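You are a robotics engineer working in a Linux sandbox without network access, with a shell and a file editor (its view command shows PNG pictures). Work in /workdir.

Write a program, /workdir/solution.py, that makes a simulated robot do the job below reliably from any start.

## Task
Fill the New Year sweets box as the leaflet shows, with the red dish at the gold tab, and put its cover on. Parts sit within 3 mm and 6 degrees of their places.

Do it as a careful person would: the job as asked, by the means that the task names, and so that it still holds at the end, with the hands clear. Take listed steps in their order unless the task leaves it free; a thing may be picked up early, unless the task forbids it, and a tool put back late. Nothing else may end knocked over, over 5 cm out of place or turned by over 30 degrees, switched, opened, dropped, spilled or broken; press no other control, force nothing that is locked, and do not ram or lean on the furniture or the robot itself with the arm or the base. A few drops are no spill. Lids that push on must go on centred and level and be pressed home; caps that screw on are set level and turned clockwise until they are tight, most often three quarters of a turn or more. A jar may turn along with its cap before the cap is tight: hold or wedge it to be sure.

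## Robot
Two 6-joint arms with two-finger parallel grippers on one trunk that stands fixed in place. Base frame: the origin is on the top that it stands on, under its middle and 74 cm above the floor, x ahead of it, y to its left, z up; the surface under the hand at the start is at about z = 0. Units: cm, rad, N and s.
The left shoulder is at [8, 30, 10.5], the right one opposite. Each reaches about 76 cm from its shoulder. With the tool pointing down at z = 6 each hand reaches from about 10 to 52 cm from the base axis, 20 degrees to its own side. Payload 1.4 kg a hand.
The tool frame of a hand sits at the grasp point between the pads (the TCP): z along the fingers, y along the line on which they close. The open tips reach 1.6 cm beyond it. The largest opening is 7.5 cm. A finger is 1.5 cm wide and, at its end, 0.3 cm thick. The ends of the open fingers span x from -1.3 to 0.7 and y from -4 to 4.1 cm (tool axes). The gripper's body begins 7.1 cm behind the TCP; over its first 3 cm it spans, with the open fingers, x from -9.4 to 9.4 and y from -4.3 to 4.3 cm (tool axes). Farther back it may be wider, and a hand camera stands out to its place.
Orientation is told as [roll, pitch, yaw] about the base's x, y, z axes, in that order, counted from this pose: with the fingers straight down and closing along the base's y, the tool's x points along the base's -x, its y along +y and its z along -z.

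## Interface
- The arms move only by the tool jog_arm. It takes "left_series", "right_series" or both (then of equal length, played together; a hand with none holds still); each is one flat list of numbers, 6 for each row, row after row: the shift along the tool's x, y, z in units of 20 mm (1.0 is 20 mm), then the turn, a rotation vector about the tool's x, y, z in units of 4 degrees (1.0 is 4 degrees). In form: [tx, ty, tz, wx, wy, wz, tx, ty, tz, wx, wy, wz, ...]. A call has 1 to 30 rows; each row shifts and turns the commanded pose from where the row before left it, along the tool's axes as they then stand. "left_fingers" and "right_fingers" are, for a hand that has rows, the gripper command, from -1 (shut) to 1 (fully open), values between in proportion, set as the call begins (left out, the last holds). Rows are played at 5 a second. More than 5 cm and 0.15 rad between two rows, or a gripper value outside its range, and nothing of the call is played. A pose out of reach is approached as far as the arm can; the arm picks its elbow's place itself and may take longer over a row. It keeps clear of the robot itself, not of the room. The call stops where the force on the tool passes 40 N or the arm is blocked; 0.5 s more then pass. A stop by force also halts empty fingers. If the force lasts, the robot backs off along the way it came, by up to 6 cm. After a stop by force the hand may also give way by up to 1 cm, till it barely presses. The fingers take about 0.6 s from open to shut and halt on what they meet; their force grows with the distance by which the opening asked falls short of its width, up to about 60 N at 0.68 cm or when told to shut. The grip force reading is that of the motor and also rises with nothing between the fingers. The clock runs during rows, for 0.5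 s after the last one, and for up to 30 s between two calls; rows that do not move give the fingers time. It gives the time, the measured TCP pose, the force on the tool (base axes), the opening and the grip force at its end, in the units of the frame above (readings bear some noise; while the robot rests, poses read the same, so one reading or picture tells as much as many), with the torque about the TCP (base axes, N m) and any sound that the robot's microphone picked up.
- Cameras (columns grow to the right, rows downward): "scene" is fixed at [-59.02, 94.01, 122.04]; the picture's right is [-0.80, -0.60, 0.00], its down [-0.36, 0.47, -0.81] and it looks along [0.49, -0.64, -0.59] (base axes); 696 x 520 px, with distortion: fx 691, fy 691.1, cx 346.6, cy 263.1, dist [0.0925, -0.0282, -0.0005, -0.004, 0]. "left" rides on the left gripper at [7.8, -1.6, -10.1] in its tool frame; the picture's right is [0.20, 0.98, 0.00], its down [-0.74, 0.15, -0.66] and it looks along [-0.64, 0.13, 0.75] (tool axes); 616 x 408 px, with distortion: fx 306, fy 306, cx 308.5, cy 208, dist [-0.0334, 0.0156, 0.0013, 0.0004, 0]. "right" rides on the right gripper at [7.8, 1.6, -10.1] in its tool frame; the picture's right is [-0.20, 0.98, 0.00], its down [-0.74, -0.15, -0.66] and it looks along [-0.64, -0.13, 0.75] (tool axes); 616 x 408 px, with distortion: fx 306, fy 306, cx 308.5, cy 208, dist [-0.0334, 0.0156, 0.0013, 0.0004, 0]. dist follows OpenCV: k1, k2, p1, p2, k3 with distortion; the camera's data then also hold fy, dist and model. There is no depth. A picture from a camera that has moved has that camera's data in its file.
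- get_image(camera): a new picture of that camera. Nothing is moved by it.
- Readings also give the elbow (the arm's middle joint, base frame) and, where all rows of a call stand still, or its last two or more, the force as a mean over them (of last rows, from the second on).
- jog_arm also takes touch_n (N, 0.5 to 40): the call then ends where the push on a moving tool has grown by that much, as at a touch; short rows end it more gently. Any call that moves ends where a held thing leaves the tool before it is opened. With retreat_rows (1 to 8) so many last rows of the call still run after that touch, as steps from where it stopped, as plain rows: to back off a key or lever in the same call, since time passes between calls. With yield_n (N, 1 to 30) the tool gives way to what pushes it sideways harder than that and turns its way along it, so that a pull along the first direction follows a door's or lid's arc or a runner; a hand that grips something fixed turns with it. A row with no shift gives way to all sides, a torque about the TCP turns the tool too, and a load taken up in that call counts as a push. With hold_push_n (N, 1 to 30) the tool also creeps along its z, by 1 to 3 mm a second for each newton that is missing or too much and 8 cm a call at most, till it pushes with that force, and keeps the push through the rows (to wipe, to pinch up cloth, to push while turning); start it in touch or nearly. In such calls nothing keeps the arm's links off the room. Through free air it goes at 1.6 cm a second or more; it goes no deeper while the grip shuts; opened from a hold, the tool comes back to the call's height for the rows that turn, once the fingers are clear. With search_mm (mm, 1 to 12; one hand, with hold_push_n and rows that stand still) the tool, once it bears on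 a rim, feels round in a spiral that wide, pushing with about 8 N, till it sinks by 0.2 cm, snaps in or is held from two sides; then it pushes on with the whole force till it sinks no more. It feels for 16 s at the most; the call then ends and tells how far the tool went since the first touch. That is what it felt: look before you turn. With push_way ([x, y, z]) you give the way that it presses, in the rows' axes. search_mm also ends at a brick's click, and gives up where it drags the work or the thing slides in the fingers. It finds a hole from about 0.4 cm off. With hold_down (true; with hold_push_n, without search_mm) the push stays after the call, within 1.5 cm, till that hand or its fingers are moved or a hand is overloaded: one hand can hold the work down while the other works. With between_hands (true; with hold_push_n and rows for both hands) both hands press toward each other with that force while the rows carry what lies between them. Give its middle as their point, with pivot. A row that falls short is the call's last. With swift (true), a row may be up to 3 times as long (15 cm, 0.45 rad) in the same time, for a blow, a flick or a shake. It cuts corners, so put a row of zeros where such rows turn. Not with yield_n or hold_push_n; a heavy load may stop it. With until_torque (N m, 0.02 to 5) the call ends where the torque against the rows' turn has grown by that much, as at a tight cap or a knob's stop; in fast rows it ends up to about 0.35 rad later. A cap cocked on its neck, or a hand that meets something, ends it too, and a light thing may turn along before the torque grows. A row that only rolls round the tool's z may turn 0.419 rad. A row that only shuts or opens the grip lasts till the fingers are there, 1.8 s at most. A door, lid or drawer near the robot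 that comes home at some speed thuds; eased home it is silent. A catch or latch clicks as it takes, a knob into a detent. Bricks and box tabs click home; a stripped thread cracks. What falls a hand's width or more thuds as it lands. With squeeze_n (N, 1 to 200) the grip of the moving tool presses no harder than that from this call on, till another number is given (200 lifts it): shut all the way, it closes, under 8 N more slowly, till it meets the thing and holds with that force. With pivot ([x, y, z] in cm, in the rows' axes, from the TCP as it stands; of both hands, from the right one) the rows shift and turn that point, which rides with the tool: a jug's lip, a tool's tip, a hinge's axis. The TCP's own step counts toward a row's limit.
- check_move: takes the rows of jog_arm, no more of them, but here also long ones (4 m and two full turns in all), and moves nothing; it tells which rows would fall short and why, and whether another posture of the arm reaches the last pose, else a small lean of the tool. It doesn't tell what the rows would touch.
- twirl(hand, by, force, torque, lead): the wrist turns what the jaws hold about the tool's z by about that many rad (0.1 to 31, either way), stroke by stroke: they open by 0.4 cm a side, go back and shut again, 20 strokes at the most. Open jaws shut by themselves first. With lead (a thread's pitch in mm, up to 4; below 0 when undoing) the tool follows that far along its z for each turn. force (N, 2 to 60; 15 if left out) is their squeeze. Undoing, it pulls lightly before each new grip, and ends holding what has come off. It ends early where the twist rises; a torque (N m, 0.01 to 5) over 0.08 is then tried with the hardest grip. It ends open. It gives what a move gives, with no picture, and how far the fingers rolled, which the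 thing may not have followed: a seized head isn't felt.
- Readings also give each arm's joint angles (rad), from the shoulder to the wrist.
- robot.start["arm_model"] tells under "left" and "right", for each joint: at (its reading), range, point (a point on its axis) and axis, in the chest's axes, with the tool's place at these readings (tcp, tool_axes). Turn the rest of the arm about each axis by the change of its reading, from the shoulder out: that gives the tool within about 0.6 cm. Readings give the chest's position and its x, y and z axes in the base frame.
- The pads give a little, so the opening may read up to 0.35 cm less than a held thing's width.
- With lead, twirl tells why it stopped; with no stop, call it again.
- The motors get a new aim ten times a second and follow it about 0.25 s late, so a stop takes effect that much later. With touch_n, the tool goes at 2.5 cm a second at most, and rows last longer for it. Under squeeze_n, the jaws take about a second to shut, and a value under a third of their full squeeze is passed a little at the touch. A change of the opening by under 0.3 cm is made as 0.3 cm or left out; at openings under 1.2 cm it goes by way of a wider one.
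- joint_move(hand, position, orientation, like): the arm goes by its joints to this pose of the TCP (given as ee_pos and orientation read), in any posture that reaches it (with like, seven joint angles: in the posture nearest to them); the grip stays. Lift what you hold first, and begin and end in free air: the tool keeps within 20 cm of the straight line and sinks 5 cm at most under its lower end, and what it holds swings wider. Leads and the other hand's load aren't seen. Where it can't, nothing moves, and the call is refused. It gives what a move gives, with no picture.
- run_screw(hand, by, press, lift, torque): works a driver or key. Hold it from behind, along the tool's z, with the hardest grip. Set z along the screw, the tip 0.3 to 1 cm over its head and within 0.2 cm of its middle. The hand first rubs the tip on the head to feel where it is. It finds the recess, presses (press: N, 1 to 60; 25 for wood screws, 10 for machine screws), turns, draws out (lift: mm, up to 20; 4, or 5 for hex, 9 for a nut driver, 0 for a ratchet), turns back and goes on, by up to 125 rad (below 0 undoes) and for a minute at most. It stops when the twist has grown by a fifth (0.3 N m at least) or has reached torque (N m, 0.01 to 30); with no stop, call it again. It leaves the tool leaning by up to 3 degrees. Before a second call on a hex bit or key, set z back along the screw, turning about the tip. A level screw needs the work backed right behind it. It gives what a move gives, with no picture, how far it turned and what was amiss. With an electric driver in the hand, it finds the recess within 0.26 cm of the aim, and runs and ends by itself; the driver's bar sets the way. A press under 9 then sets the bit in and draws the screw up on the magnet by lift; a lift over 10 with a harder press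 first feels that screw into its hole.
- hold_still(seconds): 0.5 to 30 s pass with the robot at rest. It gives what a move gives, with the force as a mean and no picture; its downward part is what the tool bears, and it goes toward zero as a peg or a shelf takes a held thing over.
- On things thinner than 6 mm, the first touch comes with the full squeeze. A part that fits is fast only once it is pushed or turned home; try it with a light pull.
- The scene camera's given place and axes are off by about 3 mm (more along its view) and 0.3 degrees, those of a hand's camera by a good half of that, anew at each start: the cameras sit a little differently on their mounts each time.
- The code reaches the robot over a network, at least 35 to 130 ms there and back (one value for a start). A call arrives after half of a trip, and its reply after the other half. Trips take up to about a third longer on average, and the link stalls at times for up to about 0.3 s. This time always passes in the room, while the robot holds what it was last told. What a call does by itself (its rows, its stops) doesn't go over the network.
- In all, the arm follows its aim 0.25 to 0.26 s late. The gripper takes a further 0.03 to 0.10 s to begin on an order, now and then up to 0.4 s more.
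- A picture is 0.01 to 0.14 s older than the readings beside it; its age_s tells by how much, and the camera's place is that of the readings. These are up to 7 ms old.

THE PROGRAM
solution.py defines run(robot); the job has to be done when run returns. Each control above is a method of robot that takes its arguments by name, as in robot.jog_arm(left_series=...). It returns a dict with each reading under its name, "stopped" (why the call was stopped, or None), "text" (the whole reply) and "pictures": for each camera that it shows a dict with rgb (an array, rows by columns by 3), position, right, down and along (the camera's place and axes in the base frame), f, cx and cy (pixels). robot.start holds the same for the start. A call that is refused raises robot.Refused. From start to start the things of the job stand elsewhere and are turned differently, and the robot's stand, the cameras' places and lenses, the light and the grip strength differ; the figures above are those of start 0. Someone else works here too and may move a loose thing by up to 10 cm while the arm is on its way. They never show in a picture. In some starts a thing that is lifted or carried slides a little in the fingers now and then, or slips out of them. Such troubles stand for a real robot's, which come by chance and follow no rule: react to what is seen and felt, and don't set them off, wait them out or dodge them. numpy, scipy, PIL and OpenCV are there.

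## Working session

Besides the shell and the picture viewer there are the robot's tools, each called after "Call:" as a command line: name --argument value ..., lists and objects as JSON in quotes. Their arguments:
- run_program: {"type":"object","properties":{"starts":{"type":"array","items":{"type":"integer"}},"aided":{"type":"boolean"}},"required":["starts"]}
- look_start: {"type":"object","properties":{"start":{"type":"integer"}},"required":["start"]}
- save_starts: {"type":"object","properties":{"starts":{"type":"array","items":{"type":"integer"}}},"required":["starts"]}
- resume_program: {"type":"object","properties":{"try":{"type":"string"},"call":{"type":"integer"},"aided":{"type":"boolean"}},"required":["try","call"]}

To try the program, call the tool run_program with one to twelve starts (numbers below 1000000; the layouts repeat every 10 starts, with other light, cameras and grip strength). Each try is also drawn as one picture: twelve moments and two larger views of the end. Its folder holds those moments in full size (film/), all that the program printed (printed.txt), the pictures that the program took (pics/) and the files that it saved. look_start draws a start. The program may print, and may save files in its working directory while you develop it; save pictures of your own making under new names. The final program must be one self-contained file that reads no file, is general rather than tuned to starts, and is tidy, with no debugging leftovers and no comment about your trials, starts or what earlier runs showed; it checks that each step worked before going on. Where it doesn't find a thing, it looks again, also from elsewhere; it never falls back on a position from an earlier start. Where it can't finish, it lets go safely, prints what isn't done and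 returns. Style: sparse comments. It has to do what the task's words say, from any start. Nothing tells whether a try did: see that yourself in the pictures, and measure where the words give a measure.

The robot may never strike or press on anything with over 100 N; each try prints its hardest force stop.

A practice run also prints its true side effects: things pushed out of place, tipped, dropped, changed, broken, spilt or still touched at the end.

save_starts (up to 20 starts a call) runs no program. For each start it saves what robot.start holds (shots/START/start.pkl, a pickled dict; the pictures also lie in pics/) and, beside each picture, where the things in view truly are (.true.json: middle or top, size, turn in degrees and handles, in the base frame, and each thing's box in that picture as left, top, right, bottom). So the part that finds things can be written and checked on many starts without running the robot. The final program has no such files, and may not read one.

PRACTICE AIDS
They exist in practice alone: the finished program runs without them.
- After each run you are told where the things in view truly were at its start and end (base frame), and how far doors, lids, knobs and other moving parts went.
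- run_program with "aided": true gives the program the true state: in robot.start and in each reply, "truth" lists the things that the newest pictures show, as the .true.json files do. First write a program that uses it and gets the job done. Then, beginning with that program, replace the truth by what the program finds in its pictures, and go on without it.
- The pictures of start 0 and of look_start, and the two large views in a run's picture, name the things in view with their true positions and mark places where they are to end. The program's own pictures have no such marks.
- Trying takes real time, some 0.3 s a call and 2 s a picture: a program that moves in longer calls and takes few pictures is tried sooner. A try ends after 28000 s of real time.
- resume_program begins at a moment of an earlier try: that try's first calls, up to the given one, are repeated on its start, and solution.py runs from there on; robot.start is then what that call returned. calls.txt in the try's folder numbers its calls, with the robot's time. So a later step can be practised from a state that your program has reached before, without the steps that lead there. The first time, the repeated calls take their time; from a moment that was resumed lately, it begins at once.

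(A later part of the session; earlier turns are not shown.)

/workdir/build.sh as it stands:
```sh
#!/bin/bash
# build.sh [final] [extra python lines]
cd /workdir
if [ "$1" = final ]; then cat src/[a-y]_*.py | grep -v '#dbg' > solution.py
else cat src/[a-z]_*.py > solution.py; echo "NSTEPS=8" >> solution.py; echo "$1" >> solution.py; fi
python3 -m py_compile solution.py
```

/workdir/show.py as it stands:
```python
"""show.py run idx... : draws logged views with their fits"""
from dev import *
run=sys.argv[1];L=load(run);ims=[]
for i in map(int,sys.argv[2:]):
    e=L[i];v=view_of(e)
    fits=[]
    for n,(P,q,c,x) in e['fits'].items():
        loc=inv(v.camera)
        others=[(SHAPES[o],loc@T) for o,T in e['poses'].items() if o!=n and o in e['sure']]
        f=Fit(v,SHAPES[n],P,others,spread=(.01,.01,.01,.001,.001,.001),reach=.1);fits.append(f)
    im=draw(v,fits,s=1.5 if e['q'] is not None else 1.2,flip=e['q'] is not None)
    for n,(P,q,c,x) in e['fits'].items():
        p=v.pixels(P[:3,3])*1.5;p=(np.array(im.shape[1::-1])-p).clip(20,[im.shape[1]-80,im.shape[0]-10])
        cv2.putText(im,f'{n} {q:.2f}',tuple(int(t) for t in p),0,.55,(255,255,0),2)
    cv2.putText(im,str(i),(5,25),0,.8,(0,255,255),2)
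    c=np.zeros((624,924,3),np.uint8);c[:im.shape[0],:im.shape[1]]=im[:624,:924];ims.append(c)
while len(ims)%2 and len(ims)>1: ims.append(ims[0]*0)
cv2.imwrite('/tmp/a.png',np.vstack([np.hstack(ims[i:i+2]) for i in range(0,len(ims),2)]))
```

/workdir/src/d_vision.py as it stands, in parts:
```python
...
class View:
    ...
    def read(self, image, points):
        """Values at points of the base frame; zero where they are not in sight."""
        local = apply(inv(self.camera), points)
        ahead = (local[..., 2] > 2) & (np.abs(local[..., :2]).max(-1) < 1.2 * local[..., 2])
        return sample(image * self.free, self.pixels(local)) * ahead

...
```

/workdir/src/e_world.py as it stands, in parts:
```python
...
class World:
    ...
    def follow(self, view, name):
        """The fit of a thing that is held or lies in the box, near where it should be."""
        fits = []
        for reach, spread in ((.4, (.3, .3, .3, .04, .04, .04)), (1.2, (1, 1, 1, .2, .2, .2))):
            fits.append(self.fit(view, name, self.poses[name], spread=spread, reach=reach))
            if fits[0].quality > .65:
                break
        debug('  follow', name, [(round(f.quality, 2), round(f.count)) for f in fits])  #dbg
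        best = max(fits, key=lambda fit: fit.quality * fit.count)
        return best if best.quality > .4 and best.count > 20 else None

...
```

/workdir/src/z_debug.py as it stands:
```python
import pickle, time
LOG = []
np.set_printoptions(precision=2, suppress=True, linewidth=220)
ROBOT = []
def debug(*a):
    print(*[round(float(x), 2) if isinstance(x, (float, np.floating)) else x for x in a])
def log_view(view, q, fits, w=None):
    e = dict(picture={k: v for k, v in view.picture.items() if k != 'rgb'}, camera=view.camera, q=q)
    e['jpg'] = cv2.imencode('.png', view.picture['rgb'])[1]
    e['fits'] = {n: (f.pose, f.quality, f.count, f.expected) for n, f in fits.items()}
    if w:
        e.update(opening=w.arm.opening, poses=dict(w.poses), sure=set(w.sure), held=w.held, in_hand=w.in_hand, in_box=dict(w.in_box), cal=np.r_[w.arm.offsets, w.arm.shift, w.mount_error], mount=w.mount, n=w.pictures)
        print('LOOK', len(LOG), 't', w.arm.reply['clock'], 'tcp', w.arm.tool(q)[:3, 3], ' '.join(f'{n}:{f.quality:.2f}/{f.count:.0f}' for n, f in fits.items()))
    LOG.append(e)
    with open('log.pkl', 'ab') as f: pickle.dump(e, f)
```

View /tmp/a.png

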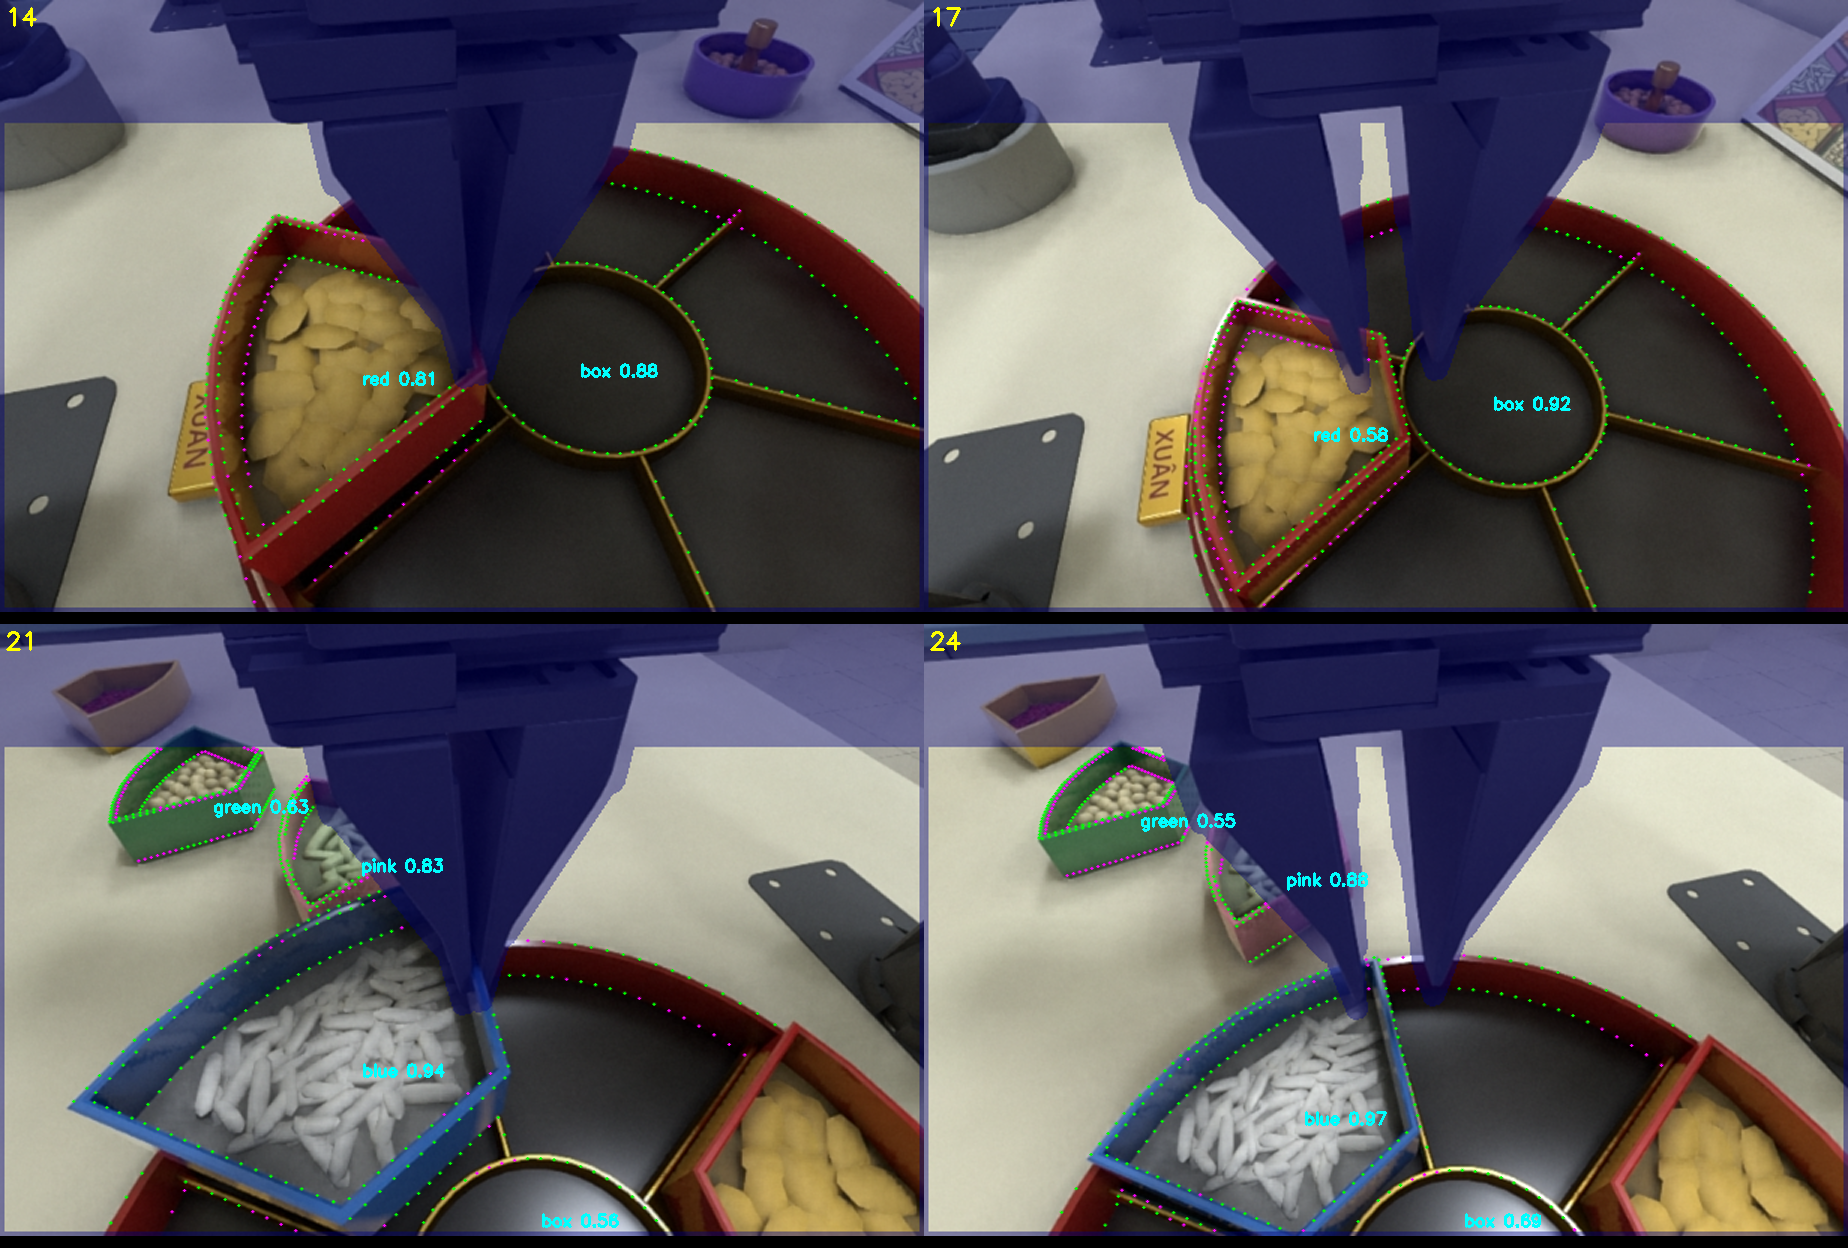

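```bash
cd /workdir && ls runs/009_start1 runs/009_start1/film | head -50; ls runs/009_start1/pics | head; python3 - <<'E'
s=open('src/z_debug.py').read()
s=s.replace('''def debug(*a):
    print(*[round(float(x), 2) if isinstance(x, (float, np.floating)) else x for x in a])
''','''def debug(*a):
    with open('debug.txt', 'a') as f: print(*[round(float(x), 2) if isinstance(x, (float, np.floating)) else x for x in a], file=f)
''').replace("print('LOOK'","debug('LOOK'")
open('src/z_debug.py','w').write(s)
s=open('src/e_world.py').read()
s=s.replace("[(round(f.quality, 2), round(f.count)) for f in fits]","[f'{f.quality:.2f}/{f.count:.0f}' for f in fits]")
open('src/e_world.py','w').write(s)
E
./build.sh "NSTEPS=8"
```

```text
runs/009_start1:
calls.txt
film
film.png
log.pkl
pics
printed.txt
solution.py

runs/009_start1/film:
00_0s.png
01_5s.png
02_20s.png
03_35s.png
04_53s.png
05_70s.png
06_83s.png
07_93s.png
08_105s.png
09_119s.png
10_133s.png
11_141s.png
000_left.json
000_left.png
000_right.json
000_right.png
000_scene.json
000_scene.png
004_scene.json
004_scene.png
008_right.json
008_right.png
```

Call:
run_program --starts '[1,0,3]'

```text
start 1: the program crashed; ended at 243 s after 171 calls; force stops 0; side effects: sweets kumquat is still touched; picture: runs/010_start1/film.png
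truly, at the start (base frame, cm): lacquer sweets box middle [26.9, -24.2, 1.5], turned -92.0 degrees; ginger dish middle [30.6, -61.7, 1.6], turned -86.0 degrees; lotus seed dish middle [45.1, -50.0, 1.6], turned -109.0 degrees; coconut dish middle [20.7, -46.0, 1.6], turned -95.0 degrees; melon seed dish middle [48.2, -69.8, 1.6], turned 66.0 degrees; kumquat dish middle [14.1, -59.9, 1.6], turned 5.0 degrees; winter melon dish middle [31.1, -45.8, 1.6], turned -91.0 degrees; peanut dish middle [48.8, -4.1, 2.5], turned -74.0 degrees; sweets box cover middle [42.0, 17.3, 4.2], turned -6.0 degrees
truly, at the end (base frame, cm): lacquer sweets box middle [26.9, -24.2, 1.5], turned -92.0 degrees; ginger dish middle [19.5, -24.1, 2.6], turned 88.0 degrees; lotus seed dish middle [23.5, -31.3, 2.6], turned 149.0 degrees; coconut dish middle [31.9, -31.6, 2.6], turned -152.0 degrees; melon seed dish middle [48.2, -69.8, 1.6], turned 66.0 degrees; kumquat dish middle [32.1, -17.6, 7.0], turned -32.0 degrees; winter melon dish middle [23.8, -17.0, 2.6], turned 28.0 degrees; peanut dish middle [48.8, -4.1, 2.5], turned -74.0 degrees; sweets box cover middle [42.0, 17.3, 4.2], turned -6.0 degrees; leaflet middle [65.9, -26.4, 13.3], turned -92.0 degrees
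Traceback (most recent call last):
  File "solution.py", line 1192, in run
    job.transfer(name)
    ~~~~~~~~~~~~^^^^^^
  File "solution.py", line 1181, in transfer
    return self.insert(name)
           ~~~~~~~~~~~^^^^^^
  File "solution.py", line 1151, in insert
    raise Trouble('lost sight')
<run_path>.Trouble: lost sight

start 0: the program crashed; ended at 100 s after 66 calls; force stops 0; side effects: none; picture: runs/010_start0/film.png
truly, at the start (base frame, cm): lacquer sweets box middle [29.0, -21.0, 1.5], turned -87.0 degrees; ginger dish middle [29.8, -64.0, 1.6], turned -102.0 degrees; lotus seed dish middle [47.0, -45.7, 1.6], turned 178.0 degrees; coconut dish middle [17.7, -42.3, 1.6], turned -175.0 degrees; melon seed dish middle [46.6, -62.1, 1.6], turned 4.0 degrees; kumquat dish middle [4.6, -59.8, 1.6], turned -125.0 degrees; winter melon dish middle [33.2, -43.4, 1.6], turned -106.0 degrees; peanut dish middle [50.0, -9.0, 2.5], turned -89.0 degrees; sweets box cover middle [28.5, 11.9, 4.2], turned -177.0 degrees
truly, at the end (base frame, cm): lacquer sweets box middle [29.0, -21.0, 1.5], turned -87.0 degrees; ginger dish middle [37.5, -48.6, 3.8], turned -60.0 degrees; lotus seed dish middle [47.1, -45.7, 1.6], turned 178.0 degrees; coconut dish middle [17.7, -42.3, 1.6], turned -175.0 degrees; melon seed dish middle [46.6, -62.1, 1.6], turned 4.0 degrees; kumquat dish middle [4.6, -59.8, 1.6], turned -125.0 degrees; winter melon dish middle [33.1, -43.3, 1.6], turned -106.0 degrees; peanut dish middle [50.0, -9.0, 2.5], turned -89.0 degrees; sweets box cover middle [28.5, 11.9, 4.2], turned -177.0 degrees; leaflet middle [65.2, -28.0, 13.3], turned -90.0 degrees
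Traceback (most recent call last):
  File "solution.py", line 1192, in run
    job.transfer(name)
    ~~~~~~~~~~~~^^^^^^
  File "solution.py", line 1181, in transfer
    return self.insert(name)
           ~~~~~~~~~~~^^^^^^
  File "solution.py", line 1146, in insert
    self.carry(name, world.poses['box'] @ seat)
    ~~~~~~~~~~^^^^^^^^^^^^^^^^^^^^^^^^^^^^^^^^^
  File "solution.py", line 1127, in carry
    raise Trouble(f'no way to carry the {name} part')
<run_path>.Trouble: no way to carry the red part

start 3: the program crashed; ended at 70 s after 40 calls; force stops 0; side effects: none; picture: runs/010_start3/film.png
truly, at the start (base frame, cm): lacquer sweets box middle [29.1, -21.5, 1.5], turned -88.0 degrees; ginger dish middle [31.1, -72.0, 1.6], turned 84.0 degrees; lotus seed dish middle [45.9, -47.5, 1.6], turned -104.0 degrees; coconut dish middle [10.6, -46.8, 1.6], turned 34.0 degrees; melon seed dish middle [60.5, -60.1, 1.6], turned 11.0 degrees; kumquat dish middle [8.1, -65.8, 1.6], turned 144.0 degrees; winter melon dish middle [31.4, -52.1, 1.6], turned -83.0 degrees; peanut dish middle [49.9, -10.9, 2.5], turned -87.0 degrees; sweets box cover middle [36.0, 12.7, 4.2], turned 72.0 degrees; leaflet middle [65.7, -26.6, 13.3], turned -90.0 degrees
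truly, at the end (base frame, cm): lacquer sweets box middle [29.1, -21.5, 1.5], turned -88.0 degrees; ginger dish middle [31.1, -72.0, 1.6], turned 84.0 degrees; lotus seed dish middle [45.9, -47.5, 1.6], turned -104.0 degrees; coconut dish middle [10.6, -46.8, 1.6], turned 34.0 degrees; melon seed dish middle [60.5, -60.1, 1.6], turned 11.0 degrees; kumquat dish middle [8.1, -65.8, 1.6], turned 144.0 degrees; winter melon dish middle [31.4, -52.1, 1.6], turned -83.0 degrees; peanut dish middle [49.9, -10.9, 2.5], turned -87.0 degrees; sweets box cover middle [36.0, 12.7, 4.2], turned 72.0 degrees; folded pink t-shirt middle [25.3, 90.7, 5.2], turned -90.0 degrees; folded white t-shirt middle [26.0, 90.7, 3.1], turned -89.0 degrees; folded blue t-shirt middle [24.7, 91.3, 1.0], turned -91.0 degrees; leaflet middle [65.7, -26.6, 13.3], turned -90.0 degrees
Traceback (most recent call last):
  File "solution.py", line 1192, in run
    job.transfer(name)
    ~~~~~~~~~~~~^^^^^^
  File "solution.py", line 1178, in transfer
    grasp, spot = self.plan(name)
                  ~~~~~~~~~^^^^^^
  File "solution.py", line 1067, in plan
    raise Trouble(f'no way to take the {name} part')
<run_path>.Trouble: no way to take the red part
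```

```bash
cd /workdir && grep -v "arrive\|lower" runs/010_start1/debug.txt | tail -52; echo; tail -22 runs/010_start0/debug.txt; echo; tail -14 runs/010_start3/debug.txt
```

```text
in hand [0.76 0.29 0.71] [-0.12  0.4  -0.02] 0.25
  follow green ['0.61/60', '0.60/59']
LOOK 29 t 167.2 tcp [ 25.23 -26.6    8.96] white:0.96/31 box:0.85/124 green:0.61/60
  follow green ['0.62/61', '0.57/57']
LOOK 30 t 172.8 tcp [ 24.76 -26.72   7.9 ] box:0.85/115 green:0.62/61
insert 4.7 0 [-0.08  0.14 36.98] [ 0.05 -0.08  0.21]
  follow green ['0.66/56']
LOOK 31 t 175.7 tcp [ 24.69 -26.68   5.92] pink:0.80/35 box:0.83/104 green:0.66/56
insert 2.65 0 [-0.29 -1.   18.06] [0.26 0.22 0.42]
  follow green ['0.68/57']
LOOK 32 t 179.9 tcp [ 24.82 -26.79   5.78] pink:0.71/30 box:0.81/98 green:0.68/57
insert 2.65 1 [-0.78 -0.33 16.94] [0.05 0.32 0.04]
left 0.34
  follow green ['0.69/58']
LOOK 33 t 183.5 tcp [ 24.84 -26.84   4.28] box:0.76/81 green:0.69/58
bottom [-0.05 -0.08  0.2  -0.02 -0.01 -0.01]
  new stay box inf
  follow green ['0.93/99']
LOOK 34 t 188.2 tcp [ 24.56 -26.8    8.94] white:0.92/38 box:0.89/114 green:0.93/99
seated green [0.55 0.03 0.61] [-0.35  0.08 -0.06]
plan pink 32 direct 1.43
LOOK 35 t 193.9 tcp [ 26.76 -44.35   8.07] yellow:0.67/39 white:0.65/36 pink:0.85/116
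pick pink [-0.02 -0.06  0.05 -0.   -0.    0.  ] grasp [-3.6  0.1  3.5] 0.0
gripped 0.25 55.2 [1.0, -0.2, 1.4] [-0.56 -0.4   0.01]
  follow pink ['0.90/111']
LOOK 36 t 203.1 tcp [ 26.8  -44.41   8.57] yellow:0.68/40 white:0.60/50 pink:0.90/111
in hand [-2.13  0.61 -0.18] [-0.44  0.51 -0.24] 0.25
  follow pink ['0.88/107']
LOOK 37 t 209.6 tcp [ 25.41 -18.92   9.02] box:0.75/60 pink:0.88/107
  follow pink ['0.90/111']
LOOK 38 t 211.1 tcp [ 25.12 -18.48   8.01] box:0.88/64 pink:0.90/111
insert 4.7 0 [ 1.49  0.03 36.48] [-0.03  0.18  0.46]
  follow pink ['0.91/99']
LOOK 39 t 213.7 tcp [ 25.16 -18.62   5.99] box:0.81/51 pink:0.91/99
insert 2.65 0 [-0.06 -0.22 16.13] [ 0.12  0.09 -0.02]
left 0.24
  follow pink ['0.87/96']
LOOK 40 t 217.3 tcp [ 25.09 -18.67   4.47] box:0.72/46 pink:0.87/96
bottom [-0.02  0.19  0.23  0.02 -0.01  0.01]
  new stay box inf
  follow pink ['0.87/107']
LOOK 41 t 221.2 tcp [ 24.77 -18.81   8.99] box:0.82/68 pink:0.87/107
seated pink [0.46 0.89 1.36] [-0.01 -0.01 -0.08]
plan white 39 direct 1.5
LOOK 42 t 227.2 tcp [ 13.65 -62.41   8.23] white:0.90/118
pick white [-0.05 -0.04  0.26  0.    0.   -0.01] grasp [-3.6  0.1  3.5] 0.0
gripped 0.25 55.1 [0.1, -0.5, 1.3] [-0.84  0.66  0.23]
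  follow white ['0.83/103']
LOOK 43 t 235.2 tcp [ 13.97 -62.51   8.49] white:0.83/103
in hand [-0.94 -0.49  2.05] [0.63 0.02 0.03] 0.25
  follow white ['0.88/107']
LOOK 44 t 243.1 tcp [ 29.67 -18.9    8.79] white:0.88/107

cal [ 0.39 -0.36  0.52  4.22 -0.54 -2.73] [ 1.39  1.68 -0.47] [-0.01  0.19  0.11] [-0.24 -0.07 -0.05]
green [ 46.75 -43.83] -92.08
yellow [ 46.61 -60.37] 94.41
white [  4.18 -58.42] -35.24
pink [ 32.74 -41.71] -15.15
purple [49.58 -6.92] -1.12
box [ 29.4  -19.17] -176.94
red [ 29.53 -62.45] -11.7
blue [ 17.29 -40.73] -85.17
cover [27.63 14.38] 119.08
plan red 29 direct 1.54
LOOK 18 t 87.0 tcp [ 26.16 -61.73   7.9 ] red:0.80/104 white:0.69/50
pick red [ 0.02  0.04  0.   -0.    0.    0.  ] grasp [-3.6  0.1  3.5] 0.0
  arrive [ 1.22 -0.16  2.2 ] [ 3.16 -2.52 -3.47  2.15  3.42  3.57]
  arrive [1.11 0.13 2.  ] [ 6.39 -5.99 -4.85  3.16  6.84  7.2 ]
  lower 1.2 [ 0.13 -1.3   2.64] [0.1, -0.1, 1.0] 2.0
  lower 0.0 [ 0.2  -0.52  1.76] [-0.7, 0.6, 0.9] 2.0
gripped 0.23 60.1 [0.7, 0.0, 2.6] [ 0.02 -0.63  0.66]
  follow red ['0.82/103']
LOOK 19 t 96.6 tcp [ 25.88 -61.45   8.43] white:0.63/53 red:0.82/103
in hand [-1.05 -1.36 -8.21] [-2.79  3.25 -0.33] 0.2
STOP stopped in row 14 (right hand): the held thing left the tool; the commanded pose is now the measured one [] [ 34.29 -46.15   8.56]

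LOOK 11 t 67.0 tcp [32.37  5.63 13.77] 
LOOK 12 t 69.8 tcp [34.66  5.25 13.42] cover:0.70/89
cal [-0.42 -0.18 -2.48  0.62 -1.28  2.32] [-0.75 -1.15 -0.82] [0.02 0.09 0.07] [0.   0.01 0.01]
red [ 26.56 -30.49] -111.33
green [ 45.72 -48.47] -14.49
yellow [ 60.39 -61.16] 100.53
white [  7.74 -67.16] -126.48
pink [ 31.15 -53.01] 5.95
purple [ 50.02 -11.95] -145.36
box [ 29.96 -22.39] -178.41
cover [35.79 12.42] -57.85
blue [ 10.18 -47.76] 123.51
plan red 0 direct inf
  staged inf
```

```bash
cd /workdir && python3 show.py 010_start1 44 39 && cp /tmp/a.png /tmp/b.png && python3 show.py 010_start0 18 19 && python3 - <<'E'
import cv2,numpy as np,glob
a=cv2.imread('/tmp/a.png');b=cv2.imread('/tmp/b.png')
cv2.imwrite('/tmp/a.png',np.vstack([b,a]))
E
cat runs/010_start0/calls.txt | tail -5; grep -n "red" runs/010_start3/debug.txt | head
```

```text
62 94.6 s jog_arm
63 96.6 s jog_arm
64 96.7 s get_image
65 96.9 s check_move
66 100.2 s jog_arm
6:LOOK 4 t 21.1 tcp [ 20.1  -22.43  13.97] red:0.55/48 pink:0.56/89 purple:0.71/73 box:0.89/213
16:red [ 26.56 -30.49] -111.33
25:plan red 0 direct inf
```

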